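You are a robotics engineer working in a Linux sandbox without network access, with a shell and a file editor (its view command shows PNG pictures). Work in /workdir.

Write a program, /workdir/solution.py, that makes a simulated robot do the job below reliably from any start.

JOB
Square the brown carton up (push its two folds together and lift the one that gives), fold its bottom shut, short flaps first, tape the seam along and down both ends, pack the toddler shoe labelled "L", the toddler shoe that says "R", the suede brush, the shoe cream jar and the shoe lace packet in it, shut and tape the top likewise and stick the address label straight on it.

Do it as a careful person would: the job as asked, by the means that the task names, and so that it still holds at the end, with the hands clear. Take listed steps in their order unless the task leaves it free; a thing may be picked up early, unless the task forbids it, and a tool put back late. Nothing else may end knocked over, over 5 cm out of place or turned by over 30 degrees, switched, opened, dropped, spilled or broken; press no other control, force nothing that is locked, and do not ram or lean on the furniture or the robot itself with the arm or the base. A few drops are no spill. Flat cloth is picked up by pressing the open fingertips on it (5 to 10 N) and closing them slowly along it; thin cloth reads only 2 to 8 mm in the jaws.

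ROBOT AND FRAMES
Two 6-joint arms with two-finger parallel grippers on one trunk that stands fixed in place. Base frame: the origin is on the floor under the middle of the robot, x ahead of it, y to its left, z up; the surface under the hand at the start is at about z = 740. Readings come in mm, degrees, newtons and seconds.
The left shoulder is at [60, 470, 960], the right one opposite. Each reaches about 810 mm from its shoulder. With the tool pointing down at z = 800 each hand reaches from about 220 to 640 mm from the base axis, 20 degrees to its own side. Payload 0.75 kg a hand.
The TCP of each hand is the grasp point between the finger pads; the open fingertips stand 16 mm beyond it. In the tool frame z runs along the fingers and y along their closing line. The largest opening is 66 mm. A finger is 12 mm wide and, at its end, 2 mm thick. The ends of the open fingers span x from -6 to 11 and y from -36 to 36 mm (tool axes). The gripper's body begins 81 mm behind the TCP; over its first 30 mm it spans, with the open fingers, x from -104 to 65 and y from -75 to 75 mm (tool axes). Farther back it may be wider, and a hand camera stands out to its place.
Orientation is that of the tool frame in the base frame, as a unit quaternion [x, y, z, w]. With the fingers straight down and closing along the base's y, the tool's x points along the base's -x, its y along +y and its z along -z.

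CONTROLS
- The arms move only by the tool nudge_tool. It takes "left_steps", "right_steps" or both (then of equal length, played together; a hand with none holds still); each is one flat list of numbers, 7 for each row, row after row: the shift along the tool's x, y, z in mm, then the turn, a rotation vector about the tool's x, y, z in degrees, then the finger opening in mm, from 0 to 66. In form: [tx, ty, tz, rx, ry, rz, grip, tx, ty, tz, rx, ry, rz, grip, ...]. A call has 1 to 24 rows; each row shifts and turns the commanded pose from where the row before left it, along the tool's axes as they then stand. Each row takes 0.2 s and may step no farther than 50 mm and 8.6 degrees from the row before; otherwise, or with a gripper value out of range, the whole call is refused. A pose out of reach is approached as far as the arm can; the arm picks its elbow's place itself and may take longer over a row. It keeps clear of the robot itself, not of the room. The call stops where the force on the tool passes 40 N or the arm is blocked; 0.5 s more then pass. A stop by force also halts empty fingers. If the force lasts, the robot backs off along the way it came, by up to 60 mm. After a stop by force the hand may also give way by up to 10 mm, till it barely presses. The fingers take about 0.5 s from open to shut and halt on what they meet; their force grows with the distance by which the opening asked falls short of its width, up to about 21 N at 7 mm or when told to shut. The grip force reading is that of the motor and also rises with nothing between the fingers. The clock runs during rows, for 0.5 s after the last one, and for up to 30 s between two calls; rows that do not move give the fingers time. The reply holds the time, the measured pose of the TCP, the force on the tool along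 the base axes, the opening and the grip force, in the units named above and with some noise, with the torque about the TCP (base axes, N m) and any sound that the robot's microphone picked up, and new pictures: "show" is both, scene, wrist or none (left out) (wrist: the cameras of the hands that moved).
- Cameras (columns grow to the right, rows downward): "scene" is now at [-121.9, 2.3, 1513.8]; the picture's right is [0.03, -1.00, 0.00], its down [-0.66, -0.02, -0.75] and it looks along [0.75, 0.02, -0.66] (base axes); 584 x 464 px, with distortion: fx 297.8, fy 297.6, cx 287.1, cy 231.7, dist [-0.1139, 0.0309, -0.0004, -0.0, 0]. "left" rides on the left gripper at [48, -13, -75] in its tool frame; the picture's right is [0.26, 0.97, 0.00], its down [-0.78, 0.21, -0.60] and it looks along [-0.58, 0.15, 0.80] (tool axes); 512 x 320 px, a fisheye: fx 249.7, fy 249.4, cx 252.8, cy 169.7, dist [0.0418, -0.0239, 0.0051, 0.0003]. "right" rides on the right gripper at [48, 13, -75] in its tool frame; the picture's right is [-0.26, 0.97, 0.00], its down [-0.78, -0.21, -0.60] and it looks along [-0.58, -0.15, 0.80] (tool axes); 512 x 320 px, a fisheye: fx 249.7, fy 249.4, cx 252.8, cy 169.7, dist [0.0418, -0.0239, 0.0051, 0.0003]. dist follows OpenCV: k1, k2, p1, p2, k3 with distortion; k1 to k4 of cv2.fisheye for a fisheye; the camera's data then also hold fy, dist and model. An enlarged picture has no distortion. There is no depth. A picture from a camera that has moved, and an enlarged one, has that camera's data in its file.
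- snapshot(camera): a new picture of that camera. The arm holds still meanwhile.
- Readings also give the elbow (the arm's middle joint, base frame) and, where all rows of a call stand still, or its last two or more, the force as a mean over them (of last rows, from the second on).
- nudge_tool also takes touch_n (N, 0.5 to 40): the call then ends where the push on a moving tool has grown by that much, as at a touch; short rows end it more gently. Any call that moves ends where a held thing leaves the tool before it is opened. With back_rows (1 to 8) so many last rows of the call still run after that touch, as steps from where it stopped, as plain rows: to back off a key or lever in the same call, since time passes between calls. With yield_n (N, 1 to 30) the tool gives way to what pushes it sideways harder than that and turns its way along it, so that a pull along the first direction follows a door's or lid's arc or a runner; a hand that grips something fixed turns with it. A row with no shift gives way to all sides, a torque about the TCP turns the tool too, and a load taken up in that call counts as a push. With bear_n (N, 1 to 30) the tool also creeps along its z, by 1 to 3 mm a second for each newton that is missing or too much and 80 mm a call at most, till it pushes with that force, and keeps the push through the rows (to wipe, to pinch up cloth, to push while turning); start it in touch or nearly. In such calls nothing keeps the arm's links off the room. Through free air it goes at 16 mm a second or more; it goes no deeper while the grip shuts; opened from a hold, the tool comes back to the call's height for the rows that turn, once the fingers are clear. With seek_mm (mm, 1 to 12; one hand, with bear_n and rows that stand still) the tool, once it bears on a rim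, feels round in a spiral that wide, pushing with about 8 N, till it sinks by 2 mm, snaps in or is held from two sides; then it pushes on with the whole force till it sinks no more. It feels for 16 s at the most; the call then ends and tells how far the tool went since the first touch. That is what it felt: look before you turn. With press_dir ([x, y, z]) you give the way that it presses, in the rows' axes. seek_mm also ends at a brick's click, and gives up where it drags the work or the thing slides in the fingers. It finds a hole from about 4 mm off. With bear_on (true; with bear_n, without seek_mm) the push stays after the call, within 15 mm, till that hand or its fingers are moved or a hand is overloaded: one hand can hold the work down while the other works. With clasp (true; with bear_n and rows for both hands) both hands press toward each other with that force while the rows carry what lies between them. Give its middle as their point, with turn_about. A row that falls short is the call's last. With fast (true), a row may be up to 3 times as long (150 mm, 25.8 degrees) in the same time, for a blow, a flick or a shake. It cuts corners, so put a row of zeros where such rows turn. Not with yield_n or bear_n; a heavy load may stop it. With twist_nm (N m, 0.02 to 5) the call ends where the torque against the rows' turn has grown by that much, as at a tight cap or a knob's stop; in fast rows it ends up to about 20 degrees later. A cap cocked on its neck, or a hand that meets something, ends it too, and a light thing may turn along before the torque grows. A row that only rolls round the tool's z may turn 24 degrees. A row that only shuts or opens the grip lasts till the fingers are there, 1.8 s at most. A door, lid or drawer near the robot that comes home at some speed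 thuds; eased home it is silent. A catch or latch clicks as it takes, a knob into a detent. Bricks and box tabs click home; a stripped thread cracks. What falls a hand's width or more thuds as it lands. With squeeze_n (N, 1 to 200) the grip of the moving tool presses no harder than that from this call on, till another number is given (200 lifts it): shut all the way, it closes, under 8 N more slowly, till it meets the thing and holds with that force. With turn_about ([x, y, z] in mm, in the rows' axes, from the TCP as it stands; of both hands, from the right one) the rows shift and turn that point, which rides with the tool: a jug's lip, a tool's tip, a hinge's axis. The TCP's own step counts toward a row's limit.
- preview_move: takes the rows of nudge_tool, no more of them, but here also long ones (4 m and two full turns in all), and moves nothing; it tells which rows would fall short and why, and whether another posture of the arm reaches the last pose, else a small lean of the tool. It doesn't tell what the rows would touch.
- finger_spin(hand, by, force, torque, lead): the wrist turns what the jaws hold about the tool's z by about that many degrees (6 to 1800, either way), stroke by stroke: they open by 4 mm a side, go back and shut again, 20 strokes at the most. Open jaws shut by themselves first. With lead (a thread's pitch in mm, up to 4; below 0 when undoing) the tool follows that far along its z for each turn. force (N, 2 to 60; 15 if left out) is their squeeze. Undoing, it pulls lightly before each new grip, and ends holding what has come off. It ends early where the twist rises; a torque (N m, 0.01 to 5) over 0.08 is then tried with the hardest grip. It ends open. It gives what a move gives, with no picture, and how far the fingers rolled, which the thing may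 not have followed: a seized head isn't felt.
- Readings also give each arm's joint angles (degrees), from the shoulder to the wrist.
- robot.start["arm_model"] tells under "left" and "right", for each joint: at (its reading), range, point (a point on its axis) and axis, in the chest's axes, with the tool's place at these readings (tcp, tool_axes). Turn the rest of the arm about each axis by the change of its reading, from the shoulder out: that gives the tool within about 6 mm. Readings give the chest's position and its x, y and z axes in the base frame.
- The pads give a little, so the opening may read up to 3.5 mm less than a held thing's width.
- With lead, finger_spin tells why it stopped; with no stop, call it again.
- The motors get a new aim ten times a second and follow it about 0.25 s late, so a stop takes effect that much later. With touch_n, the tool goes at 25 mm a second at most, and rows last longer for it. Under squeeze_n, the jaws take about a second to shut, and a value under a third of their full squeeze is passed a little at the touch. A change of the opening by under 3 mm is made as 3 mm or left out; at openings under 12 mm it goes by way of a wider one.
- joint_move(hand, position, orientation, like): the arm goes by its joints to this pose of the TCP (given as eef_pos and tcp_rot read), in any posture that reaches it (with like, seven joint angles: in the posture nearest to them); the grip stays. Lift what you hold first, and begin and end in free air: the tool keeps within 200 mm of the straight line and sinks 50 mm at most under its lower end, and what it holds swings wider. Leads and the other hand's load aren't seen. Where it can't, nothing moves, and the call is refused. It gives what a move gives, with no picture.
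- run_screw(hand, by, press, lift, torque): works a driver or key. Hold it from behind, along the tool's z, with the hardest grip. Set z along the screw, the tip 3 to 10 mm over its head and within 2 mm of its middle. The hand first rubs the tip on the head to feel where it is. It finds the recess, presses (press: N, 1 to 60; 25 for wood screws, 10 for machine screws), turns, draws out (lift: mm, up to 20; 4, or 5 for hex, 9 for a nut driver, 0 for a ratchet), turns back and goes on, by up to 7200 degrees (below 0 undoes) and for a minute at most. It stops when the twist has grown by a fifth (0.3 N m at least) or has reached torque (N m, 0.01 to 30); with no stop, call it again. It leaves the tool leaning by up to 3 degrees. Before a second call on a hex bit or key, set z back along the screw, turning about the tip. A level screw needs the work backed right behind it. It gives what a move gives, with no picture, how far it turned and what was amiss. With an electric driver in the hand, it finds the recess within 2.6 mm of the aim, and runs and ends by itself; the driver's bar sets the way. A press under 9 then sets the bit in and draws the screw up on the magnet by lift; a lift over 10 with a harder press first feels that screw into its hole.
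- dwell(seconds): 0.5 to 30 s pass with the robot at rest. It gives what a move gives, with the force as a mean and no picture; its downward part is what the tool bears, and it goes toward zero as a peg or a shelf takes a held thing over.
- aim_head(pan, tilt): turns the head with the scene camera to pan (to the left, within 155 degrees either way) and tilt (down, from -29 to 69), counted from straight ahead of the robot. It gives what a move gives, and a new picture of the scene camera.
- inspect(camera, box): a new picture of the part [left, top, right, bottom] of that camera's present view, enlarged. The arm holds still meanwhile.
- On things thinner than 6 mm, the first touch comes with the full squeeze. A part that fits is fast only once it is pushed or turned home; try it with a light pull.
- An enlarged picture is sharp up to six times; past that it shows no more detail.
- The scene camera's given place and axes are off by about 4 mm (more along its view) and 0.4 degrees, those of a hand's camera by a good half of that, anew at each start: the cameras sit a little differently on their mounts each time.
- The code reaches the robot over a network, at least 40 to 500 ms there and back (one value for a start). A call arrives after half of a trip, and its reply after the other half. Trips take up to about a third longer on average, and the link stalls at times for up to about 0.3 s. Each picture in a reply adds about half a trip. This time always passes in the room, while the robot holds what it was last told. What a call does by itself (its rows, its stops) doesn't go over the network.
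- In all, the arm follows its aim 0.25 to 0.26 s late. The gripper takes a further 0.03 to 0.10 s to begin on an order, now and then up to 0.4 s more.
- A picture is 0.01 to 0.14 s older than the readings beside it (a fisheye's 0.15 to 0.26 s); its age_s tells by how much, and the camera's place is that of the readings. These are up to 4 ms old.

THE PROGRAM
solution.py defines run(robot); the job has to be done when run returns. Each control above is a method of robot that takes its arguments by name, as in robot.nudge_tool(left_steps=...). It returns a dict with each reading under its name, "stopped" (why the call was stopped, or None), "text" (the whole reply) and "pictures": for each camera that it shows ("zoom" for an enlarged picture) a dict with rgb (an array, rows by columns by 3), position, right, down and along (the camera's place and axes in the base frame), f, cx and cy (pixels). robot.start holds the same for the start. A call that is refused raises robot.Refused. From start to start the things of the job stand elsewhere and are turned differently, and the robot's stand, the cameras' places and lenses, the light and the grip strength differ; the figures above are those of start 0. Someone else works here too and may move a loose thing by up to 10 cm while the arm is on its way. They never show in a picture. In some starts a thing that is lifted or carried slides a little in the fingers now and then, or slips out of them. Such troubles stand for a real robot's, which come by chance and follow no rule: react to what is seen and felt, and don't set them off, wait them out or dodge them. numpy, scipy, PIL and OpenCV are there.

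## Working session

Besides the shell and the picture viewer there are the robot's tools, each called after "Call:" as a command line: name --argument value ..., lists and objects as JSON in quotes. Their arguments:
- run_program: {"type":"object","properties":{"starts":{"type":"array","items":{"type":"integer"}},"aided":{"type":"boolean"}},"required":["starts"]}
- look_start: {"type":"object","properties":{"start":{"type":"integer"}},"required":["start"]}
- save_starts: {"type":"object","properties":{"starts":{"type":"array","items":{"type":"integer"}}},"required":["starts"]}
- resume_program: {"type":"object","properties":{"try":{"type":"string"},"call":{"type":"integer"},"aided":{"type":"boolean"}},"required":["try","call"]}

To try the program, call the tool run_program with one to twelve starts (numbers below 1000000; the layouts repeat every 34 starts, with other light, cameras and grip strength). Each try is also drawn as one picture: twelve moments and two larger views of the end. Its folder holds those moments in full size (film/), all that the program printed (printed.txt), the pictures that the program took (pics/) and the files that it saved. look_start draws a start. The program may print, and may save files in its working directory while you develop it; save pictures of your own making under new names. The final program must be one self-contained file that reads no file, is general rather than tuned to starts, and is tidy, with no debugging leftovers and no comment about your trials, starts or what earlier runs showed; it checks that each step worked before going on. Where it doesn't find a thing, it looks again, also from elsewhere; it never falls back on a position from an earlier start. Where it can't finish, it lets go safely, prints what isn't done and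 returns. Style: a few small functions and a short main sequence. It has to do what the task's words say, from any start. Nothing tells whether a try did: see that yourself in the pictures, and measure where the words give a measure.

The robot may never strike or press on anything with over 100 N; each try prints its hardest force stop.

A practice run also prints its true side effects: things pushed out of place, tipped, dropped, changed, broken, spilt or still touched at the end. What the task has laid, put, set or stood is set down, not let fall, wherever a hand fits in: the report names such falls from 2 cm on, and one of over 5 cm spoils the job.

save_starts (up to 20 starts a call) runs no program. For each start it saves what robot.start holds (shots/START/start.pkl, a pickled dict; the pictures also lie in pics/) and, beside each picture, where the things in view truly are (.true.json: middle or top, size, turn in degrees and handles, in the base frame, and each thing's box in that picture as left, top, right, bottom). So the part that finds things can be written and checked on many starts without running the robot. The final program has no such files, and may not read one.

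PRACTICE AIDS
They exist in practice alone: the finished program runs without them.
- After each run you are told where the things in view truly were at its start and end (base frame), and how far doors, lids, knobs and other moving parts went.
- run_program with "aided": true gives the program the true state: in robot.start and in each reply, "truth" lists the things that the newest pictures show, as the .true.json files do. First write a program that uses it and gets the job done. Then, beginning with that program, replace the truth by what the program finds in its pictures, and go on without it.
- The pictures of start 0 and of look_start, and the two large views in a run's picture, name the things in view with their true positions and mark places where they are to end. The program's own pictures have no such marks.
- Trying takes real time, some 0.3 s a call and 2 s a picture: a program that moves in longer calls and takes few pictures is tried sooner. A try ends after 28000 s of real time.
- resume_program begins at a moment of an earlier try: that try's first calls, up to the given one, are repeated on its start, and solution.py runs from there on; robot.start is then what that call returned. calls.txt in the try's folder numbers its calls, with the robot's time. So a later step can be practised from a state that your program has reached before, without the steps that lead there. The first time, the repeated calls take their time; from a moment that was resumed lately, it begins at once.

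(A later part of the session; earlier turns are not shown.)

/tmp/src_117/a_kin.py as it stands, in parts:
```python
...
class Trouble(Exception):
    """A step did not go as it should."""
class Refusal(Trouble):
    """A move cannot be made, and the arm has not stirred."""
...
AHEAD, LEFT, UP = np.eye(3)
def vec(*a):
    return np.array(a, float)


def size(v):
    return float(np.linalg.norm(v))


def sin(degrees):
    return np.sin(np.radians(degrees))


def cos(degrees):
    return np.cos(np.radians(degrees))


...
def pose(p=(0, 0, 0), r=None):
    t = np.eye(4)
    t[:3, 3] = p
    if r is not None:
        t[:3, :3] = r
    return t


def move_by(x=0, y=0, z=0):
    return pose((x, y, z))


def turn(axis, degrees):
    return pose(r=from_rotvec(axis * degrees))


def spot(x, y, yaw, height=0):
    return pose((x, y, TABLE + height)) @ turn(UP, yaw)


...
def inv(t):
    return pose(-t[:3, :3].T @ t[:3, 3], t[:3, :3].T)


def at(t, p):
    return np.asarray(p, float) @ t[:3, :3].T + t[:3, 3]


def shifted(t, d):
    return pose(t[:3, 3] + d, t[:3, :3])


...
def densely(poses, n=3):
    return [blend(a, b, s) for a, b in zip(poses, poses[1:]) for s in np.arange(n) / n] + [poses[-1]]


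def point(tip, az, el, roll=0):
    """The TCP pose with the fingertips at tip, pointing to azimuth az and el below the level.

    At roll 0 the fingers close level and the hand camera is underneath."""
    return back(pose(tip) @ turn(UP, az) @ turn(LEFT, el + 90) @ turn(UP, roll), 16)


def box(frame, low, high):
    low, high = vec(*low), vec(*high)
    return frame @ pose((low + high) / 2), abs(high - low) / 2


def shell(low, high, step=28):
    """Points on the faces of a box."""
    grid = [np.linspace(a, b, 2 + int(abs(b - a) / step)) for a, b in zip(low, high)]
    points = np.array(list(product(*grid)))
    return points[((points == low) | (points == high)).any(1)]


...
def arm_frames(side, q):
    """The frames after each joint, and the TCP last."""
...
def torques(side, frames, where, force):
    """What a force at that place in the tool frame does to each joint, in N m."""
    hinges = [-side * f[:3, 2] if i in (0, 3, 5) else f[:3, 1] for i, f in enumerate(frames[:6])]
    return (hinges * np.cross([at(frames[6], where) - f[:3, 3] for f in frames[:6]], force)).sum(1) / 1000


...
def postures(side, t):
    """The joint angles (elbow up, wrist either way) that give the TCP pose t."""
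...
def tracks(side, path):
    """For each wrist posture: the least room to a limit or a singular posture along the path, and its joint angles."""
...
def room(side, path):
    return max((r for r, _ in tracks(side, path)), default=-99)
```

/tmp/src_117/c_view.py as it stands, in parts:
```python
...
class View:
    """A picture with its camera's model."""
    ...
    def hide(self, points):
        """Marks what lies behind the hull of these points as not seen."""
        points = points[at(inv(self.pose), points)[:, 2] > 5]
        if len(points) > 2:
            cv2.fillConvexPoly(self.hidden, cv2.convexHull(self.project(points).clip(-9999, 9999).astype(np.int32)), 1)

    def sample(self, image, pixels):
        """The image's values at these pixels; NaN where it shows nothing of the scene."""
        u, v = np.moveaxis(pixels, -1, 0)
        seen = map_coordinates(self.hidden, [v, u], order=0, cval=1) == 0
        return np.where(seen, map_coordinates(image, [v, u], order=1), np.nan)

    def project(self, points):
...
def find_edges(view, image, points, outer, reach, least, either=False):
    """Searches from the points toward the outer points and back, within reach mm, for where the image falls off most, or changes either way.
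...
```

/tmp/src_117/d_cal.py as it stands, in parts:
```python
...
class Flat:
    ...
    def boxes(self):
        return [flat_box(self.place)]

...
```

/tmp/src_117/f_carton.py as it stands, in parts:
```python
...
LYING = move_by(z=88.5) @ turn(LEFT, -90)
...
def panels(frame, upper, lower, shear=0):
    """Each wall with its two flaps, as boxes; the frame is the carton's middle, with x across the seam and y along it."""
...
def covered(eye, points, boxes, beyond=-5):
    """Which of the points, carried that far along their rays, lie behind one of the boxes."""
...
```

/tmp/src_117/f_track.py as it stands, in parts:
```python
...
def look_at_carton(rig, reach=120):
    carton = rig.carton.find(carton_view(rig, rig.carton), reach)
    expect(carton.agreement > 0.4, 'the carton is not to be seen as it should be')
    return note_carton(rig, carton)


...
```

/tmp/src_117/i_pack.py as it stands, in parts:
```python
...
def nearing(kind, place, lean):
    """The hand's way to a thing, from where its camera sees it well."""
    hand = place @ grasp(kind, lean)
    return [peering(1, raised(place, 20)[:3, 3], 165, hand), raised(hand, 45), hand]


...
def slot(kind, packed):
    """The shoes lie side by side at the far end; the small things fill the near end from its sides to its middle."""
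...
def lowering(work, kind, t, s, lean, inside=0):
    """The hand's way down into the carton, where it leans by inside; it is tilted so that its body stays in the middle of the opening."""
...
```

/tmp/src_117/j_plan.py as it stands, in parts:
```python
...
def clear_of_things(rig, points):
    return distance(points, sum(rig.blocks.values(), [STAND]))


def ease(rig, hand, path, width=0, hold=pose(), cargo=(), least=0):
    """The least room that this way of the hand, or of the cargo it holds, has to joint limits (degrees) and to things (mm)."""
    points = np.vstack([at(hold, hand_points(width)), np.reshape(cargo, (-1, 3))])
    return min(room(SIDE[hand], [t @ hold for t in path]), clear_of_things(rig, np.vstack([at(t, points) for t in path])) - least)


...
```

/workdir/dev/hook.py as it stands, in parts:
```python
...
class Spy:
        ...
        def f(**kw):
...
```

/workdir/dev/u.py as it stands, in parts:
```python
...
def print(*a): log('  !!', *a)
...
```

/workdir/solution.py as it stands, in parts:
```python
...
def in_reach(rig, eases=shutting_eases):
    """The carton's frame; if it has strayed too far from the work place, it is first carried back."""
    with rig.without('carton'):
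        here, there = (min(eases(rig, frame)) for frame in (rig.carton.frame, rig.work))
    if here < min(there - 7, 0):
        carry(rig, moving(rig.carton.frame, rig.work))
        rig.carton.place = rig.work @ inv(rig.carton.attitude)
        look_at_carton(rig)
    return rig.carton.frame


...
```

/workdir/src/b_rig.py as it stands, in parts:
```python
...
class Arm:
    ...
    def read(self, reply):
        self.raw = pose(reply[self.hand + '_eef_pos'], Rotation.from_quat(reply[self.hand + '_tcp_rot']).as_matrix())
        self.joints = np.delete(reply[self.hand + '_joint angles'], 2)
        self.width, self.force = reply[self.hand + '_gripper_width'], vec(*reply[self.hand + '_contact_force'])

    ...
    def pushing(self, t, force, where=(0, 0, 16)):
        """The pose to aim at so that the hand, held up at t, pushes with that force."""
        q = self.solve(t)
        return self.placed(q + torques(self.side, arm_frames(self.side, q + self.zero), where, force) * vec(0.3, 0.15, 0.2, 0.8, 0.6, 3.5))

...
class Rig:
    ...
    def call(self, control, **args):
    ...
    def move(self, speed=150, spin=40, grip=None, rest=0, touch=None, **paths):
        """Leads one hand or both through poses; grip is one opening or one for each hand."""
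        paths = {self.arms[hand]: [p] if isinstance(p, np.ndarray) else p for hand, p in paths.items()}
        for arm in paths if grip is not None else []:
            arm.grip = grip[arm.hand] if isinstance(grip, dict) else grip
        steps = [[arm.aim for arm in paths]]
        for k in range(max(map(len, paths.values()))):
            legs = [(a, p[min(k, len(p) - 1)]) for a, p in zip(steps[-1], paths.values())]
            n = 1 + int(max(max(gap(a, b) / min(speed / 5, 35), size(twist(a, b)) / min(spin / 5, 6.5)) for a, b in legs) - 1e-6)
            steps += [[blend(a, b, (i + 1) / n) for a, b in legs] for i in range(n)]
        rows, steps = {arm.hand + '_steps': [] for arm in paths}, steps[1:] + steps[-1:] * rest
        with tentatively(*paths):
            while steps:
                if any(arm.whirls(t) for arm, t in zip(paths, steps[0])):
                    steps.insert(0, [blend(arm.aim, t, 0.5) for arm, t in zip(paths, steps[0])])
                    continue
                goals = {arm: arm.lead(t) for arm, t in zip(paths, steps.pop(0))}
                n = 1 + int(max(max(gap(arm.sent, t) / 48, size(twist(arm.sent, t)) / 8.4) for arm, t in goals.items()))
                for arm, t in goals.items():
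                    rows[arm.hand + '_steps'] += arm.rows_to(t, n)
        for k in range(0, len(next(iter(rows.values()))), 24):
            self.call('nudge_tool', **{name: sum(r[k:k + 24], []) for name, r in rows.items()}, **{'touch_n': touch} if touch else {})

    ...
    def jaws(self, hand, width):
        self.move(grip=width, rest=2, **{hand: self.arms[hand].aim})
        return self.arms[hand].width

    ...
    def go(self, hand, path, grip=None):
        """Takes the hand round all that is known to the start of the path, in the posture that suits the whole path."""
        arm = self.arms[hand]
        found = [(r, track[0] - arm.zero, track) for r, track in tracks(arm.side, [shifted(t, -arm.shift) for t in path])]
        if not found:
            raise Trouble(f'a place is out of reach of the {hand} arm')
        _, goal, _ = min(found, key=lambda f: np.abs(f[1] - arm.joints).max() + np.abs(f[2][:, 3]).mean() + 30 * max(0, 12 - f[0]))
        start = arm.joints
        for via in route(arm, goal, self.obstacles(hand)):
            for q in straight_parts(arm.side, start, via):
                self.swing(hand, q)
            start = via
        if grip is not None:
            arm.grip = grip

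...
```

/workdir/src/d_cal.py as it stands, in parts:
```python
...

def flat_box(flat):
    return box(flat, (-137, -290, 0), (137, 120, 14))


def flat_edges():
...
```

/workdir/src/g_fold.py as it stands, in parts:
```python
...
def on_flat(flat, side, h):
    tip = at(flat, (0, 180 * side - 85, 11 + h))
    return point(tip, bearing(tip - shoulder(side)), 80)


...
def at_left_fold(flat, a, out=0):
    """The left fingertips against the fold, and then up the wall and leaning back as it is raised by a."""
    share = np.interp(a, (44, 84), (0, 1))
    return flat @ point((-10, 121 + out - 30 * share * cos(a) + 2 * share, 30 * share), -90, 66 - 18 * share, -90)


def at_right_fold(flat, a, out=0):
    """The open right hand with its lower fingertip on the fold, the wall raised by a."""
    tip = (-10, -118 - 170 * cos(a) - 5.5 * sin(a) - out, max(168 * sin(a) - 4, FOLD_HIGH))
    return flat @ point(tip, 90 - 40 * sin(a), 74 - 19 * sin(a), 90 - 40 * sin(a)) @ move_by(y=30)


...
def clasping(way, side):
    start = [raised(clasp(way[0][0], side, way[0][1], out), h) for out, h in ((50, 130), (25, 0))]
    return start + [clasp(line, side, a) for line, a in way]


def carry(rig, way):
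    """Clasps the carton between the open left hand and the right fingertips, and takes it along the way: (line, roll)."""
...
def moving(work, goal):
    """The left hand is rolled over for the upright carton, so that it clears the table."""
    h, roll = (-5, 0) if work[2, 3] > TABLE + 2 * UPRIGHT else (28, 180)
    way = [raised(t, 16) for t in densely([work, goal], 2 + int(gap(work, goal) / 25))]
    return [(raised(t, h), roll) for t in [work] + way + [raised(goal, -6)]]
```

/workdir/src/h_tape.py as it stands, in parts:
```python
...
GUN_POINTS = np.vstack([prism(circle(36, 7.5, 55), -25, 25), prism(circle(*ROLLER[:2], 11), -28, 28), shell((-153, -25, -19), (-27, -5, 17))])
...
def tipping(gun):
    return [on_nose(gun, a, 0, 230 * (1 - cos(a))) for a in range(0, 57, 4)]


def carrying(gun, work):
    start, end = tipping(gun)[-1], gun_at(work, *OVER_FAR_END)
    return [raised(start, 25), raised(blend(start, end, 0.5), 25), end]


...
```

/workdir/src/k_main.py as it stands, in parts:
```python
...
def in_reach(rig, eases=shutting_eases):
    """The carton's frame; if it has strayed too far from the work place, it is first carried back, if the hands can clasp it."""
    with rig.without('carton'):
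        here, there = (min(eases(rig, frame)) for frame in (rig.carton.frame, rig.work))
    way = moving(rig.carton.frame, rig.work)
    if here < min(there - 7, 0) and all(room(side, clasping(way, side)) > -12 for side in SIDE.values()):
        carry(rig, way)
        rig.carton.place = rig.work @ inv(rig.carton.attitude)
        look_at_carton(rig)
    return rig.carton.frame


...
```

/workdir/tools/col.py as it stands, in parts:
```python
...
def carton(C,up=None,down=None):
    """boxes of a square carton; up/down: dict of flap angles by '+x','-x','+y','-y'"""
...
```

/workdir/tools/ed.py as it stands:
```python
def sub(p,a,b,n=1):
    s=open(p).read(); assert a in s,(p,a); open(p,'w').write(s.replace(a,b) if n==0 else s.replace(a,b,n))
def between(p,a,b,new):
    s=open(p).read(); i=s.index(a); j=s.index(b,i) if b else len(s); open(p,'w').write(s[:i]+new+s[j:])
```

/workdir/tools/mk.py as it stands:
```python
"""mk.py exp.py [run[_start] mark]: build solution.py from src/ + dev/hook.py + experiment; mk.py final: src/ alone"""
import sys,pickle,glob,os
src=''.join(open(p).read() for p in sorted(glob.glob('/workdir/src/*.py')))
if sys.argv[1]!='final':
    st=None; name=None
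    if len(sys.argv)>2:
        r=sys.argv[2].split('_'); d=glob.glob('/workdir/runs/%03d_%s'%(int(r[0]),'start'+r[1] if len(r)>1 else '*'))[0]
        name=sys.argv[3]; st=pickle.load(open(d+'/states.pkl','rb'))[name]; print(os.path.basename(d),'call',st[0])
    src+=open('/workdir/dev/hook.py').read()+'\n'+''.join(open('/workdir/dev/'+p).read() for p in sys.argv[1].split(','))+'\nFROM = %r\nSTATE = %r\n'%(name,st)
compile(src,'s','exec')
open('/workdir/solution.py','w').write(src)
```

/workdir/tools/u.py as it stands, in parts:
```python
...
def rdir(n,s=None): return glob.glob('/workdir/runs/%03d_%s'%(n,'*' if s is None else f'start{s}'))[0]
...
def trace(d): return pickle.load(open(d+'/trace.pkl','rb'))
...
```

```bash
cd /workdir && python3 - <<'E'
exec(open('/workdir/tools/u.py').read())
d=rdir(117,1048); T=trace(d)
n=[e['n'] for e in T if 'carry' in e['at'] and e['n']>700][0]
for e in T:
    if n<=e['n']<n+12 and 'left_eef_pos' in e['r']: print(e['n'],e['name'],e['at'][-3:],np.round(e['r']['left_eef_pos']),np.delete(e['r']['left_joint angles'],2))
    if e['n']<n+12 and 'rig' in e: rg=e['rig']; c=e['carton'][1]
print(rg[1]['left'][:2])
W=c['place']@c['attitude']; way=moving(W,spot(380,-10,62,52)); P=clasping(way,1)
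for t in densely(P[:3],4): print([q.round() for q in postures(1,t)])
E
```

```text
729 joint_move ['carry', 'go', 'swing'] [486.  94. 944.] [  22.1   56.9   47.6   71.6   96.6 -108.8]
730 joint_move ['carry', 'go', 'swing'] [486.  94. 944.] [  22.1   57.2   47.2   71.8   96.8 -109. ]
732 nudge_tool ['attempt', 'withdraw', 'move'] [509. 130. 983.] [  18.    57.7   38.2   71.7  103.1 -101.9]
733 nudge_tool ['attempt', 'withdraw', 'move'] [ 511.  130. 1040.] [ 17.9  57.3  28.2  74.5 105.7 -92.1]
734 joint_move ['park', 'go', 'swing'] [ 296.  493. 1078.] [ -4.6 -30.6 115.8  -1.1  83.3  -8.1]
735 nudge_tool ['withdraw', 'let_go', 'move'] [ 295.  493. 1078.] [ -4.6 -30.7 116.   -1.2  83.3  -8.1]
736 nudge_tool ['withdraw', 'let_go', 'move'] [ 295.  493. 1077.] [ -4.7 -30.8 116.2  -1.2  83.2  -8.1]
737 nudge_tool ['withdraw', 'let_go', 'move'] [ 295.  494. 1077.] [ -4.7 -30.9 116.3  -1.2  83.2  -8.1]
738 nudge_tool ['let_go', 'jaws', 'move'] [ 295.  494. 1077.] [ -4.7 -30.9 116.3  -1.2  83.2  -8.1]
739 nudge_tool ['attempt', 'withdraw', 'move'] [ 295.  494. 1077.] [ -4.7 -31.  116.3  -1.2  83.2  -8.1]
740 nudge_tool ['attempt', 'withdraw', 'move'] [ 294.  494. 1077.] [ -4.7 -31.  116.3  -1.2  83.2  -8.1]
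(array([-0.8, -0.1,  0. ,  2.2,  0.8,  2.4]), array([3.4, 1.1, 0.3]))
[array([  21.,   58.,   46.,   74.,   98., -106.]), array([  21.,   58.,   46., -106.,  -98.,   74.])]
[array([  22.,   60.,   47.,   74.,   96., -110.]), array([  22.,   60.,   47., -106.,  -96.,   70.])]
[array([  22.,   63.,   48.,   74.,   95., -113.]), array([  22.,   63.,   48., -106.,  -95.,   67.])]
[array([  23.,   67.,   47.,   74.,   94., -115.]), array([  23.,   67.,   47., -106.,  -94.,   65.])]
[array([  24.,   71.,   45.,   74.,   92., -117.]), array([  24.,   71.,   45., -106.,  -92.,   63.])]
[array([  24.,   71.,   46.,   75.,   92., -118.]), array([  24.,   71.,   46., -105.,  -92.,   62.])]
[array([  25.,   71.,   46.,   75.,   91., -118.]), array([  25.,   71.,   46., -105.,  -91.,   62.])]
[array([  25.,   70.,   47.,   75.,   91., -118.]), array([  25.,   70.,   47., -105.,  -91.,   62.])]
[array([  26.,   70.,   47.,   75.,   90., -118.]), array([  26.,   70.,   47., -105.,  -90.,   62.])]
```

```bash
cd /workdir/src && cp /tmp/src_117/g_fold.py g_fold.py && cat > /tmp/e7.py <<'E'
exec(open('/workdir/tools/ed.py').read())
between('k_main.py',"    way = moving(rig.carton.frame, rig.work)\n","    return rig.carton.frame",'''    if here < min(there - 7, 0):
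        with suppress(Refusal):
            carry(rig, moving(rig.carton.frame, rig.work))
            rig.carton.place = rig.work @ inv(rig.carton.attitude)
        look_at_carton(rig)
''')
sub('b_rig.py',"""            raise Trouble(f'a place is out of reach of the {hand} arm')""","""            raise Refusal(f'a place is out of reach of the {hand} arm')""")
E
python3 /tmp/e7.py; cat e_things.py; sed -n 50,200p f_carton.py; awk 'length>130{n++} length>140{m++} END{print n,m}' *.py
```

```text
# ---------------------------------------------------------------- finding the loose things

def prism(outline, *heights):
    return np.array([(x, y, z) for x, y in outline for z in heights], float)


def circle(x, y, r):
    return [(x + r * cos(a), y + r * sin(a)) for a in range(0, 360, 15)]


def oblong(length, width, x=0, y=0):
    return list(product((x - length / 2, x + length / 2), (y - width / 2, y + width / 2)))


SOLE = [(x, s * y) for x, y in ((-63, 3), (-59, 11), (-49, 18), (-34, 21), (24, 26), (44, 23), (59, 16), (64, 3)) for s in (1, -1)]
UPPER_OF_SHOE = [(x, s * y, z) for x, y, z in ((-67, 5, 42), (-62, 13, 37), (-36, 20, 34), (9, 15, 45), (39, 23, 27), (61, 7, 28)) for s in (1, -1)]
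SHAPES = {'shoe': [np.vstack([prism(SOLE, 1, 12), UPPER_OF_SHOE])],
          'brush': [np.vstack([prism(oblong(94, 33), 14, 27), prism(oblong(86, 26), 4)])],
          'jar': [prism(circle(0, 0, 26), 1, 38)],
          'packet': [prism(oblong(75, 40), 0, 22)],
          'gun': [prism(circle(37, 9, 55), 5, 52), prism(oblong(125, 19, -89.5, -17), 12, 45)],
          'label': [prism(oblong(114, 76), 75)]}


def stands_out(view, near):
    """How much each pixel differs from the grey table round that place: 0 for the table or a shadow, 1 for a thing."""
    rgb = cv2.GaussianBlur(view.rgb, (0, 0), 0.6).astype(np.float32) + 8
    round_it = view.project(np.c_[near[:2] + shell((-130, -130, 0), (130, 130, 0), 12)[:, :2], np.full(1058, TABLE)])
    samples = np.array([view.sample(rgb[..., c], round_it) for c in range(3)]).T
    samples = samples[np.isfinite(samples[:, 0])]
    if len(samples) < 20:
        return np.zeros(rgb.shape[:2], np.float32)
    vivid = np.ptp(samples, axis=1) / samples.max(1) + samples.max(1) / 400
    ratio = rgb / np.median(samples[vivid <= np.percentile(vivid, 40)], axis=0).astype(np.float32)
    return np.tanh(1.6 * np.ptp(ratio, axis=2) + 0.7 * np.clip(ratio.mean(2) - 1.5, 0, None))


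def silhouette(view, points, step=7):
    """Points along the outline that this convex body shows, with the way out and the way along at each."""
    eye, middle = view.pose[:3, 3], points.mean(0)
    rays = at(inv(pose(eye, Rotation.align_vectors([middle - eye], [UP])[0].as_matrix())), points)
    hull = points[cv2.convexHull((1000 * rays[:, :2] / rays[:, 2:]).astype(np.float32), returnPoints=False)[:, 0]]
    rows = [(a + (b - a) * s, (b - a) / size(b - a)) for a, b in zip(hull, np.roll(hull, -1, 0))
            for n in [1 + int(size(b - a) / step)] for s in (np.arange(n) + 0.5) / n]
    on, along = np.array(rows).transpose(1, 0, 2)
    return on, (on + 0.05 * (on - middle), on + along)


def fit_outlines(view, parts, placed, z, reaches, step=7):
    """The pose placed(z) at which the outlines of the parts, (body, image), lie on the images' edges, and the share of them that does."""
    scale = view.f[0] / gap(view.pose, placed(z))
    for reach in reaches:
        outlines = [silhouette(view, at(placed(z), body), step) for body, _ in parts]
        edges = [find_edges(view, image, on, outer, reach, 0.18) for (_, image), (on, outer) in zip(parts, outlines)]
        own = [at(inv(placed(z)), on) for on, _ in outlines]
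        residual = lambda z: np.concatenate([misfit(view, at(placed(z), p), e) for p, e in zip(own, edges)])
        z = improve(residual, z, scale * reach / 2.5, rounds=2)
    seen = sum(np.isfinite(view.sample(parts[0][1], view.project(on))).sum() for on, _ in outlines)
    return placed(z), (np.abs(residual(z)) < 2.5 * scale).sum() / max(seen, 0.6 * sum(map(len, own)))


def fit_shape(view, image, shape, guess):
    placed = lambda z: guess @ move_by(*z[:2] * 25) @ turn(UP, z[2] * 15)
    return fit_outlines(view, [(body, image) for body in shape], placed, np.zeros(3), (12, 7, 4, 3))


def likeness(view, kind, near):
    """How much each pixel looks like a part of that kind of thing, and an image whose edges are its outline."""
    if kind == 'label':
        white, scale = cv2.GaussianBlur(view.rgb.min(2).astype(np.float32) / 255, (0, 0), 0.6), view.f[0] / size(near - view.pose[:3, 3])
        plain = cv2.morphologyEx(white, cv2.MORPH_CLOSE, np.ones((1 + 2 * int(4 * scale),) * 2))
        whitest = np.clip(1 - (cv2.dilate(plain, np.ones((1 + 2 * int(22 * scale),) * 2)) - plain) / 0.07, 0, 1)
        ink = np.tanh(cv2.GaussianBlur(plain - white, (0, 0), 4 * scale) / 0.04)
        return whitest * np.clip(2 * plain, 0, 1) + ink * np.clip(3 * plain - 1, 0, 1) / 2, 5 * plain
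    apart = stands_out(view, near)
    red, teal = view.colour((-30, 17), 0.25, 0.1), view.colour((120, 220), 0.2, 0.1)
    if kind == 'gun':
        return np.maximum(view.colour((-30, 45), 0.25, 0.2), 0.6 * apart), apart + view.rgb[..., 0] / 255
    return {'jar': teal, 'packet': red}.get(kind, apart * (1 - red) * (1 - teal)), apart


def hollowness(view, shoe):
    """How much darker a shoe is in its opening than round its middle."""
    red = lambda low, high: np.nanmedian(np.r_[128, view.sample(view.rgb[..., 0] + 5.0, view.project(at(shoe, shell(low, high, 4))))])
    return max(0, 1 - red((-42, -5, 37), (-10, 5, 38)) / red((8, -14, 30), (44, 14, 31)))


def find(view, kind, window):
    """What looks like things of that kind in the window, as (sureness, pose), the surest first."""
    like, edges = likeness(view, kind, vec(np.mean(window[:2]), np.mean(window[2:]), TABLE))
    yaws = {'jar': [0], 'gun': range(-60, 49, 6), 'label': range(-45, 46, 5)}.get(kind, range(0, 360 if kind == 'shoe' else 180, 12))
    found = []
    for fill, guess in likely_places(view, like, SHAPES[kind], window, yaws)[:5]:
        fits = [fit_shape(view, edges, SHAPES[kind], guess @ turn(UP, a)) for a in ((0, 180) if kind == 'shoe' else (0,))]
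        place, share = max(fits, key=lambda f: hollowness(view, f[0]))
        found.append((fill * share * (2 * hollowness(view, place) ** 2 if kind == 'shoe' else 1), place))
    found.sort(key=lambda f: -f[0])
    return [f for n, f in enumerate(found) if all(gap(f[1], other) > 45 for _, other in found[:n])]


def find_placard(view):
    """The foot of the leaflet that stands at the back of the table."""
    foot = [prism([(0, -215), (0, 215), (130, 250), (130, -250)], 0)]
    return likely_places(view, stands_out(view, vec(500, 380, TABLE)), foot, (560, 860, -200, 260), range(-20, 21, 2), 5)[0][1]
    return ((ends[0].max(2) < ends[1].min(2)) & (ends[0].max(2) < far + beyond)).any(0)


def free_edges(view, boxes, depth):
    """The points in sight on the panels' outlines that have nothing within depth behind them, those beside them, and their panels."""
    outlines = [silhouette(view, corners([part]), 10) for part in boxes]
    on, out, along = (np.vstack(part) for part in zip(*((on, *outer) for on, outer in outlines)))
    owner, eye = np.repeat(range(len(boxes)), [len(on) for on, _ in outlines]), view.pose[:3, 3]
    across = np.cross(along - on, on - eye)
    across *= np.sign((across * (out - on)).sum(1, keepdims=True)) / np.linalg.norm(across, axis=1, keepdims=True)
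    free = ~covered(eye, on, boxes) & ~covered(eye, on + 4 * across, boxes, depth) & np.isfinite(view.sample(view.hidden * 1.0, view.project(on)))
    return on[free], (out[free], along[free]), owner[free]


class Carton:
    """Where the squared carton is on the table, which way up, and how its walls and flaps stand."""

    def __init__(self, place, attitude, upper, lower):
        self.place, self.attitude, self.upper, self.lower = place, attitude, upper, lower
        self.shear, self.bend = -1.0, np.zeros(4)

    @property
    def frame(self):
        return self.place @ self.attitude

    def boxes(self, z=np.zeros(8)):
        frame = self.place @ move_by(*z[:2] * 20) @ turn(UP, z[2] * 8) @ self.attitude
        return panels(frame, self.upper + self.bend + 3 * z[4:], self.lower, self.shear + 3 * z[3])

    def solid(self):
        """Its panels and the room between them, with a margin."""
        return self.boxes() + [box(self.frame, (-94, -129, -54 - 86 * cos(max(self.lower))), (94, 129, 54 + 86 * cos(max(self.upper))))]

    def match(self, view, image, reach, depth):
        """Moves it so that its free edges lie on those of the image, and gives the share of them that do."""
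        boxes = self.boxes()
        on, outer, owner = free_edges(view, boxes, depth)
        own = np.einsum('nij,nj->ni', np.array([inv(frame) for frame, _ in boxes])[owner], np.c_[on, np.ones(len(on))])
        edges = find_edges(view, image, on, outer, reach, 0.1, either=depth < 99)
        residual = lambda z: misfit(view, np.einsum('nij,nj->ni', np.array([f for f, _ in self.boxes(z)])[owner, :3], own), edges)
        scale = view.f[0] / gap(view.pose, self.frame)
        z = improve(residual, np.zeros(8), scale * reach / 1.5, rounds=2)
        share = (np.abs(residual(z)) < 2.5 * scale).sum() / max(len(on), 40)
        self.place = self.place @ move_by(*z[:2] * 20) @ turn(UP, z[2] * 8)
        self.shear, self.bend = self.shear + 3 * z[3], self.bend + 3 * z[4:]
        return share

    def fitted(self, view, brown, light, start, jog):
        """A copy that is fitted to the view from near that place on, with how well its edges agree: 1 at best."""
        fit = copy(self)
        fit.place, fit.shear, fit.bend = start @ move_by(*jog[:2]) @ turn(UP, jog[2]), self.shear + jog[3], np.zeros(4)
        for reach in (16, 12, 8):
            fit.match(view, brown, reach, 999)
        inner = [fit.match(view, light, reach, 12) for reach in (8, 5, 3, 2)][-1]
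        fit.agreement = (inner + copy(fit).match(view, brown, 4, 999)) / 2
        return fit

    def find(self, view, reach):
        """The carton as the view shows it, within reach of where it was."""
        brown, (x, y) = cardness(view), self.place[:2, 3]
        light = np.log(cv2.GaussianBlur(view.rgb[..., 0] + np.float32(25), (0, 0), 1)) + brown / 2
        shape = [at(inv(self.place), corners([part])) for part in self.boxes()]
        turns = yaw_of(self.place) + np.arange(-reach // 12, reach // 12 + 1) * 3
        likely = likely_places(view, brown, shape, (x - reach, x + reach, y - reach, y + reach), turns, 5)[0][1]
        fits, jogs = [], np.vstack([np.zeros((2, 4)), np.random.default_rng(0).normal(0, (10, 10, 5, 5), (10, 4))])
        for n, jog in enumerate(jogs):
            if all(fit.agreement < 0.88 - 0.03 * n for fit in fits):
                fits.append(self.fitted(view, brown, light, self.place if n % 2 else likely, jog))
        return max(fits, key=lambda fit: fit.agreement)
34 6
```

```bash
cd /workdir/src && awk 'length>130{print FILENAME":"FNR": "$0}' *.py; cd ..; cat > tools/unused.py <<'E'
import ast,glob,collections
src=''.join(open(p).read() for p in sorted(glob.glob('/workdir/src/*.py'))); T=ast.parse(src)
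loads=collections.Counter(n.id for n in ast.walk(T) if isinstance(n,ast.Name) and isinstance(n.ctx,ast.Load)); attrs=collections.Counter(n.attr for n in ast.walk(T) if isinstance(n,ast.Attribute) and isinstance(n.ctx,ast.Load))
for n in ast.walk(T):
    if isinstance(n,(ast.Import,ast.ImportFrom)):
        for a in n.names:
            if not loads[a.asname or a.name]: print('import',a.name)
    if isinstance(n,(ast.FunctionDef,ast.ClassDef)) and not loads[n.name] and not attrs[n.name] and n.name not in('run','__init__'): print('def',n.name)
    if isinstance(n,ast.Attribute) and isinstance(n.ctx,ast.Store) and not attrs[n.attr]: print('attr',n.attr)
    if isinstance(n,ast.FunctionDef):
        L={x.id for x in ast.walk(n) if isinstance(x,ast.Name) and isinstance(x.ctx,ast.Load)}
        for x in ast.walk(n):
            nm=x.id if isinstance(x,ast.Name) and isinstance(x.ctx,ast.Store) else x.arg if isinstance(x,ast.arg) else None
            if nm and nm not in L and nm not in('_','self'): print('local',n.name,nm)
for n in T.body:
    if isinstance(n,ast.Assign):
        for x in ast.walk(n):
            if isinstance(x,ast.Name) and isinstance(x.ctx,ast.Store) and not loads[x.id]: print('global',x.id)
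E
python3 tools/unused.py
```

```text
b_rig.py:67:         return self.placed(q + torques(self.side, arm_frames(self.side, q + self.zero), where, force) * vec(0.3, 0.15, 0.2, 0.8, 0.6, 3.5))
b_rig.py:180:             self.call('nudge_tool', **{name: sum(r[k:k + 24], []) for name, r in rows.items()}, **{'touch_n': touch} if touch else {})
b_rig.py:218:         _, goal, _ = min(found, key=lambda f: np.abs(f[1] - arm.joints).max() + np.abs(f[2][:, 3]).mean() + 30 * max(0, 12 - f[0]))
b_rig.py:243:         view = View(self.call('inspect', camera='scene', box=[int(v) for v in (*middle - reach, *middle + reach)])['pictures']['zoom'])
c_view.py:65:     """Poses within the window (x from, to, y from, to) where the image fills the shape's outline and not a ring round it, best first."""
c_view.py:95:     """Searches from the points toward the outer points and back, within reach mm, for where the image falls off most, or changes either way.
d_cal.py:13:         view.hide(at(tool, np.vstack([np.linspace((x * 9, s * (width / 2 + y * 5 - 3), 19), (x * 24, s * (width / 2 + y * 45 - 3), -75), 12)
d_cal.py:40:     pixels, normal, found = find_edges(view, cv2.GaussianBlur(view.rgb[..., 0] / 255, (0, 0), 0.6), at(flat, points), outer, reach, 0.07)
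d_cal.py:113:             poses = (looking(side, at(flat, (0, y * side - 85, 12)), 240, az, el - lower, roll) for y in (40, 90, 140) for lower in (0, 12, 24))
e_things.py:17: SOLE = [(x, s * y) for x, y in ((-63, 3), (-59, 11), (-49, 18), (-34, 21), (24, 26), (44, 23), (59, 16), (64, 3)) for s in (1, -1)]
e_things.py:18: UPPER_OF_SHOE = [(x, s * y, z) for x, y, z in ((-67, 5, 42), (-62, 13, 37), (-36, 20, 34), (9, 15, 45), (39, 23, 27), (61, 7, 28)) for s in (1, -1)]
e_things.py:52:     """The pose placed(z) at which the outlines of the parts, (body, image), lie on the images' edges, and the share of them that does."""
e_things.py:72:         white, scale = cv2.GaussianBlur(view.rgb.min(2).astype(np.float32) / 255, (0, 0), 0.6), view.f[0] / size(near - view.pose[:3, 3])
e_things.py:86:     red = lambda low, high: np.nanmedian(np.r_[128, view.sample(view.rgb[..., 0] + 5.0, view.project(at(shoe, shell(low, high, 4))))])
e_things.py:93:     yaws = {'jar': [0], 'gun': range(-60, 49, 6), 'label': range(-45, 46, 5)}.get(kind, range(0, 360 if kind == 'shoe' else 180, 12))
f_carton.py:25:         side = frame @ (pivot @ turn(UP, shear) @ inv(pivot) if wall % 180 else pose(85 * cos(wall) * vec(cos(shear) - 1, sin(shear), 0)))
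f_carton.py:54:     """The points in sight on the panels' outlines that have nothing within depth behind them, those beside them, and their panels."""
f_carton.py:60:     free = ~covered(eye, on, boxes) & ~covered(eye, on + 4 * across, boxes, depth) & np.isfinite(view.sample(view.hidden * 1.0, view.project(on)))
f_carton.py:81:         return self.boxes() + [box(self.frame, (-94, -129, -54 - 86 * cos(max(self.lower))), (94, 129, 54 + 86 * cos(max(self.upper))))]
g_fold.py:25:     rig.move(speed=45, rest=1, **{hand: [arm.pushing(on_flat(f, arm.side, 0), -5 * UP) for f in way] for hand, arm in rig.arms.items()})
g_fold.py:54:     """Pushes the right fingertip against the fold, anew with a better aim till it is that much higher than usual; gives the aim."""
g_fold.py:86:         rig.move(left=[stop[5], at_left_fold(flat, 0, 3)], right=[arc[5], at_right_fold(flat, 8), at_right_fold(flat, 0, 15)], speed=50)
g_fold.py:107:         return flat @ point(at(LYING, tip), -side * np.interp(a, (0, 105), (80, 56)), np.interp(a, (15, 85), (28, 17)), -30 * side)
h_tape.py:6: GUN_POINTS = np.vstack([prism(circle(36, 7.5, 55), -25, 25), prism(circle(*ROLLER[:2], 11), -28, 28), shell((-153, -25, -19), (-27, -5, 17))])
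h_tape.py:31:     """The gun with its roller s along the seam, h over it and t beside it, its nose tilted from straight down toward the far end."""
h_tape.py:72:         yield clear_of_things(rig, np.vstack([at(t, GUN_POINTS) for t in tipping(place)[::2] + densely(carrying(place, work))])) + 6
h_tape.py:117:     placed = lambda z: before @ move_by(*z[:3] * (10, 2, 10) - (45, 15, 0)) @ turn(LEFT, 8 * z[3]) @ turn(UP, 5 * z[4]) @ move_by(45, 15)
h_tape.py:181:     """Rolls down the near end, following the carton as it gives way; by as much less as the wall has made the gun droop in the jaws."""
h_tape.py:213:     """How much the middle of a face differs in colour from its sides, at these stations along it; glare and shade are made up for."""
h_tape.py:216:     patch = lambda s, t: np.median([view.sample(c, view.project(at(face, shell((t - 6, s - 3, 0), (t + 6, s + 3, 0), 3)))) for c in channels], axis=1)
i_pack.py:28:     merit = lambda way: min(ease(rig, 'left', nearing(kind, *way), 66, least=-6), 14) - 0.3 * abs(way[1]) - 0.1 * way[1] * (kind != 'shoe')
i_pack.py:46:     """The hand's way down into the carton, where it leans by inside; it is tilted so that its body stays in the middle of the opening."""
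i_pack.py:57:     return max((lowering(work, kind, *slot(kind, packed), lean, forward * k) for k in (1, 0.5, 0)), key=lambda way: min(room(1, way), 9))
i_pack.py:114:     """Ways to draw a thing toward the left shoulder, pinched at its near end or raked from behind: (cost, (opening, hand, end))."""
attr force
```

```bash
cd /workdir/src && cat > /tmp/e8.py <<'E'
exec(open('/workdir/tools/ed.py').read())
B='b_rig.py'
sub(B,"""        return self.placed(q + torques(self.side, arm_frames(self.side, q + self.zero), where, force) * vec(0.3, 0.15, 0.2, 0.8, 0.6, 3.5))""",
"""        give = torques(self.side, arm_frames(self.side, q + self.zero), where, force) * vec(0.3, 0.15, 0.2, 0.8, 0.6, 3.5)
        return self.placed(q + give)""")
sub(B,"self.width, self.force = reply[self.hand + '_gripper_width'], vec(*reply[self.hand + '_contact_force'])","self.width = reply[self.hand + '_gripper_width']")
sub(B,"""        for k in range(0, len(next(iter(rows.values()))), 24):
            self.call('nudge_tool', **{name: sum(r[k:k + 24], []) for name, r in rows.items()}, **{'touch_n': touch} if touch else {})""",
"""        options = {'touch_n': touch} if touch else {}
        for k in range(0, len(next(iter(rows.values()))), 24):
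            self.call('nudge_tool', **{name: sum(r[k:k + 24], []) for name, r in rows.items()}, **options)""")
between(B,"        found = [(r, track[0] - arm.zero","        start = arm.joints","""        costs = [(np.abs(track[0] - arm.zero - arm.joints).max() + np.abs(track[:, 3]).mean() + 30 * max(0, 12 - spare), track[0])
                 for spare, track in tracks(arm.side, [shifted(t, -arm.shift) for t in path])]
        if not costs:
            raise Refusal(f'a place is out of reach of the {hand} arm')
        goal = min(costs, key=lambda cost: cost[0])[1] - arm.zero
""")
sub(B,"""        view = View(self.call('inspect', camera='scene', box=[int(v) for v in (*middle - reach, *middle + reach)])['pictures']['zoom'])""",
"""        part = [int(v) for v in (*middle - reach, *middle + reach)]
        view = View(self.call('inspect', camera='scene', box=part)['pictures']['zoom'])""")
C='c_view.py'
sub(C,"Poses within the window (x from, to, y from, to) where the image fills the shape's outline and not a ring round it, best first.","Poses in the window (x from, to, y from, to) where the image fills the shape but not a ring round it, best first.")
sub(C,"Searches from the points toward the outer points and back, within reach mm, for where the image falls off most, or changes either way.","Searches within reach of the points for where the image falls off most toward the outer points, or changes either way.")
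D='d_cal.py'
between(D,"        view.hide(at(tool, np.vstack([np.linspace((x * 9","\n\n\ndef flat_box","""        ends = [((x * 9, s * (width / 2 + y * 5 - 3), 19), (x * 24, s * (width / 2 + y * 45 - 3), -75))
                for x in (-1, 1) for y in (0, 1)]
        view.hide(at(tool, np.vstack([np.linspace(tip, root, 12) for tip, root in ends])))""")
sub(D,"""    pixels, normal, found = find_edges(view, cv2.GaussianBlur(view.rgb[..., 0] / 255, (0, 0), 0.6), at(flat, points), outer, reach, 0.07)""",
"""    light = cv2.GaussianBlur(view.rgb[..., 0] / 255, (0, 0), 0.6)
    pixels, normal, found = find_edges(view, light, at(flat, points), outer, reach, 0.07)""")
sub(D,"""el - lower, roll) for y in (40, 90, 140) for lower in (0, 12, 24))""","""el - lower, roll)
                     for y in (40, 90, 140) for lower in (0, 12, 24))""")
E='e_things.py'
sub(E,"""(59, 16), (64, 3)) for s in (1, -1)]""","""(59, 16), (64, 3))
        for s in (1, -1)]""")
sub(E,"""(61, 7, 28)) for s in (1, -1)]""","""(61, 7, 28))
                 for s in (1, -1)]""")
sub(E,"The pose placed(z) at which the outlines of the parts, (body, image), lie on the images' edges, and the share of them that does.","The pose placed(z) that lays the parts' outlines, (body, image), on the images' edges, and the share that fits.")
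sub(E,"""        white, scale = cv2.GaussianBlur(view.rgb.min(2).astype(np.float32) / 255, (0, 0), 0.6), view.f[0] / size(near - view.pose[:3, 3])""",
"""        white = cv2.GaussianBlur(view.rgb.min(2).astype(np.float32) / 255, (0, 0), 0.6)
        scale = view.f[0] / size(near - view.pose[:3, 3])""")
sub(E,"""    red = lambda low, high: np.nanmedian(np.r_[128, view.sample(view.rgb[..., 0] + 5.0, view.project(at(shoe, shell(low, high, 4))))])
""","""    def red(low, high):
        return np.nanmedian(np.r_[128, view.sample(view.rgb[..., 0] + 5.0, view.project(at(shoe, shell(low, high, 4))))])

""")
sub(E,"""    yaws = {'jar': [0], 'gun': range(-60, 49, 6), 'label': range(-45, 46, 5)}.get(kind, range(0, 360 if kind == 'shoe' else 180, 12))""",
"""    yaws = {'jar': [0], 'gun': range(-60, 49, 6), 'label': range(-45, 46, 5), 'shoe': range(0, 360, 12)}""")
sub(E,"window, yaws)[:5]","window, yaws.get(kind, range(0, 180, 12)))[:5]")
F='f_carton.py'
sub(F,"""        side = frame @ (pivot @ turn(UP, shear) @ inv(pivot) if wall % 180 else pose(85 * cos(wall) * vec(cos(shear) - 1, sin(shear), 0)))""",
"""        slid = pose(85 * cos(wall) * vec(cos(shear) - 1, sin(shear), 0))
        side = frame @ (pivot @ turn(UP, shear) @ inv(pivot) if wall % 180 else slid)""")
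sub(F,"The points in sight on the panels' outlines that have nothing within depth behind them, those beside them, and their panels.","The points in sight on the panels' outlines with nothing within depth behind them, those beside them, and their panels.")
sub(F,"""    free = ~covered(eye, on, boxes) & ~covered(eye, on + 4 * across, boxes, depth) & np.isfinite(view.sample(view.hidden * 1.0, view.project(on)))""",
"""    seen = np.isfinite(view.sample(view.hidden * 1.0, view.project(on)))
    free = seen & ~covered(eye, on, boxes) & ~covered(eye, on + 4 * across, boxes, depth)""")
sub(F,"""        return self.boxes() + [box(self.frame, (-94, -129, -54 - 86 * cos(max(self.lower))), (94, 129, 54 + 86 * cos(max(self.upper))))]""",
"""        below, above = (54 + 86 * cos(max(angles)) for angles in (self.lower, self.upper))
        return self.boxes() + [box(self.frame, (-94, -129, -below), (94, 129, above))]""")
G='g_fold.py'
sub(G,"""    rig.move(speed=45, rest=1, **{hand: [arm.pushing(on_flat(f, arm.side, 0), -5 * UP) for f in way] for hand, arm in rig.arms.items()})""",
"""    pressed = {hand: [arm.pushing(on_flat(f, arm.side, 0), -5 * UP) for f in way] for hand, arm in rig.arms.items()}
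    rig.move(speed=45, rest=1, **pressed)""")
sub(G,"Pushes the right fingertip against the fold, anew with a better aim till it is that much higher than usual; gives the aim.","Pushes the right fingertip against the fold, with a better aim each time till it is that high; gives the aim.")
sub(G,"""        rig.move(left=[stop[5], at_left_fold(flat, 0, 3)], right=[arc[5], at_right_fold(flat, 8), at_right_fold(flat, 0, 15)], speed=50)""",
"""        rig.move(left=[stop[5], at_left_fold(flat, 0, 3)], right=[arc[5], at_right_fold(flat, 8), at_right_fold(flat, 0, 15)],
                 speed=50)""")
sub(G,"""        return flat @ point(at(LYING, tip), -side * np.interp(a, (0, 105), (80, 56)), np.interp(a, (15, 85), (28, 17)), -30 * side)""",
"""        az, el = -side * np.interp(a, (0, 105), (80, 56)), np.interp(a, (15, 85), (28, 17))
        return flat @ point(at(LYING, tip), az, el, -30 * side)""")
H='h_tape.py'
sub(H,"""-28, 28), shell((-153, -25, -19)""","""-28, 28),
                        shell((-153, -25, -19)""")
sub(H,"The gun with its roller s along the seam, h over it and t beside it, its nose tilted from straight down toward the far end.","The gun with its roller s along the seam, h over it and t beside it, its nose tilted from upright toward the far end.")
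sub(H,"""        yield clear_of_things(rig, np.vstack([at(t, GUN_POINTS) for t in tipping(place)[::2] + densely(carrying(place, work))])) + 6""",
"""        way = tipping(place)[::2] + densely(carrying(place, work))
        yield clear_of_things(rig, np.vstack([at(t, GUN_POINTS) for t in way])) + 6""")
sub(H,"""    placed = lambda z: before @ move_by(*z[:3] * (10, 2, 10) - (45, 15, 0)) @ turn(LEFT, 8 * z[3]) @ turn(UP, 5 * z[4]) @ move_by(45, 15)""",
"""    pinch = vec(-45, -15, 0)
    placed = lambda z: before @ pose(pinch + z[:3] * (10, 2, 10)) @ turn(LEFT, 8 * z[3]) @ turn(UP, 5 * z[4]) @ pose(-pinch)""")
sub(H,"Rolls down the near end, following the carton as it gives way; by as much less as the wall has made the gun droop in the jaws.","Rolls down the near end, following the carton as it gives way; less far if the wall has made the gun droop in the jaws.")
sub(H,"How much the middle of a face differs in colour from its sides, at these stations along it; glare and shade are made up for.","How much the middle of a face differs in colour from its sides at these stations along it, in glare as in shade.")
sub(H,"""    patch = lambda s, t: np.median([view.sample(c, view.project(at(face, shell((t - 6, s - 3, 0), (t + 6, s + 3, 0), 3)))) for c in channels], axis=1)
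""","""
    def patch(s, t):
        pixels = view.project(at(face, shell((t - 6, s - 3, 0), (t + 6, s + 3, 0), 3)))
        return np.median([view.sample(channel, pixels) for channel in channels], axis=1)

""")
I='i_pack.py'
sub(I,"""    merit = lambda way: min(ease(rig, 'left', nearing(kind, *way), 66, least=-6), 14) - 0.3 * abs(way[1]) - 0.1 * way[1] * (kind != 'shoe')
""","""    cost = lambda lean: 0.3 * abs(lean) + 0.1 * lean * (kind != 'shoe')
    merit = lambda way: min(ease(rig, 'left', nearing(kind, *way), 66, least=-6), 14) - cost(way[1])
""")
sub(I,"The hand's way down into the carton, where it leans by inside; it is tilted so that its body stays in the middle of the opening.","The hand's way down into the carton, where it leans by inside; it tilts to keep its body in the middle of the opening.")
sub(I,"""    return max((lowering(work, kind, *slot(kind, packed), lean, forward * k) for k in (1, 0.5, 0)), key=lambda way: min(room(1, way), 9))""",
"""    ways = (lowering(work, kind, *slot(kind, packed), lean, forward * share) for share in (1, 0.5, 0))
    return max(ways, key=lambda way: min(room(1, way), 9))""")
sub(I,"Ways to draw a thing toward the left shoulder, pinched at its near end or raked from behind: (cost, (opening, hand, end)).","Ways to draw a thing nearer, pinched at its near end or raked from behind: (cost, (opening, hand, end)).")
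E
python3 /tmp/e8.py;  awk 'length>130{print FILENAME":"FNR": "$0}' *.py; cd ..; python3 tools/unused.py; grep -n "\.force" dev/*.py | head -3; python3 tools/mk.py final && timeout 500 python3 tools/dry4.py 16 29 | cut -c1-300
```

```text
dev/base.py:35:        self.force, self.width = np.array(r[self.hand + '_contact_force']), r[self.hand + '_gripper_width']
dev/base.py:105:        log(f'#{self.calls} {tag} {hand[0]}', np.round(t[:3, 3]).astype(int), 'off', t[:3, 3] - a.aim[:3, 3], rotvec(t[:3, :3] @ a.aim[:3, :3].T), 'F', np.round(a.force).astype(int),
dev/k1.py:4:    log('  #', g.calls, tag, 'roller t,s,h', p, 'F', W[:3, :3].T @ g.R.force, 'w', g.R.width); gunrel(g)
16 fold_lying/r/stand:-3 t764 cpu10 shift label [-22.  -5.] az50 [15, 30, 25, 28]
29 take_label/r/stand:-7 lay_label/r/stand:-9 t771 cpu12 shift slide label [-42.  -5.] az90 [-4, 25, 21, -6]
```

```bash
cd /workdir && ls && wc -l src/*.py solution.py && ls runs | tail -5
```

```text
P
dev
pics
runs
shots
solution.py
src
start0
tools
v
   248 src/a_kin.py
   260 src/b_rig.py
   126 src/c_view.py
   121 src/d_cal.py
   111 src/e_things.py
   121 src/f_carton.py
   121 src/f_track.py
   265 src/g_fold.py
   236 src/h_tape.py
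   259 src/i_pack.py
    86 src/j_plan.py
   279 src/k_main.py
  2233 solution.py
  4466 total
117_start1043
117_start1045
117_start1046
117_start1047
117_start1048
```

```bash
cd /workdir && python3 tools/mk.py final && python3 -c "import ast;ast.parse(open('solution.py').read())" && md5sum solution.py && cp solution.py /tmp/final_118.py && df -h /workdir | tail -1 && du -sh runs
```

```text
7bde944d6729775e4a3b5c4832b238d8  solution.py
/dev/vda        252G  5.6G   76G   7% /
3.9G	runs
```

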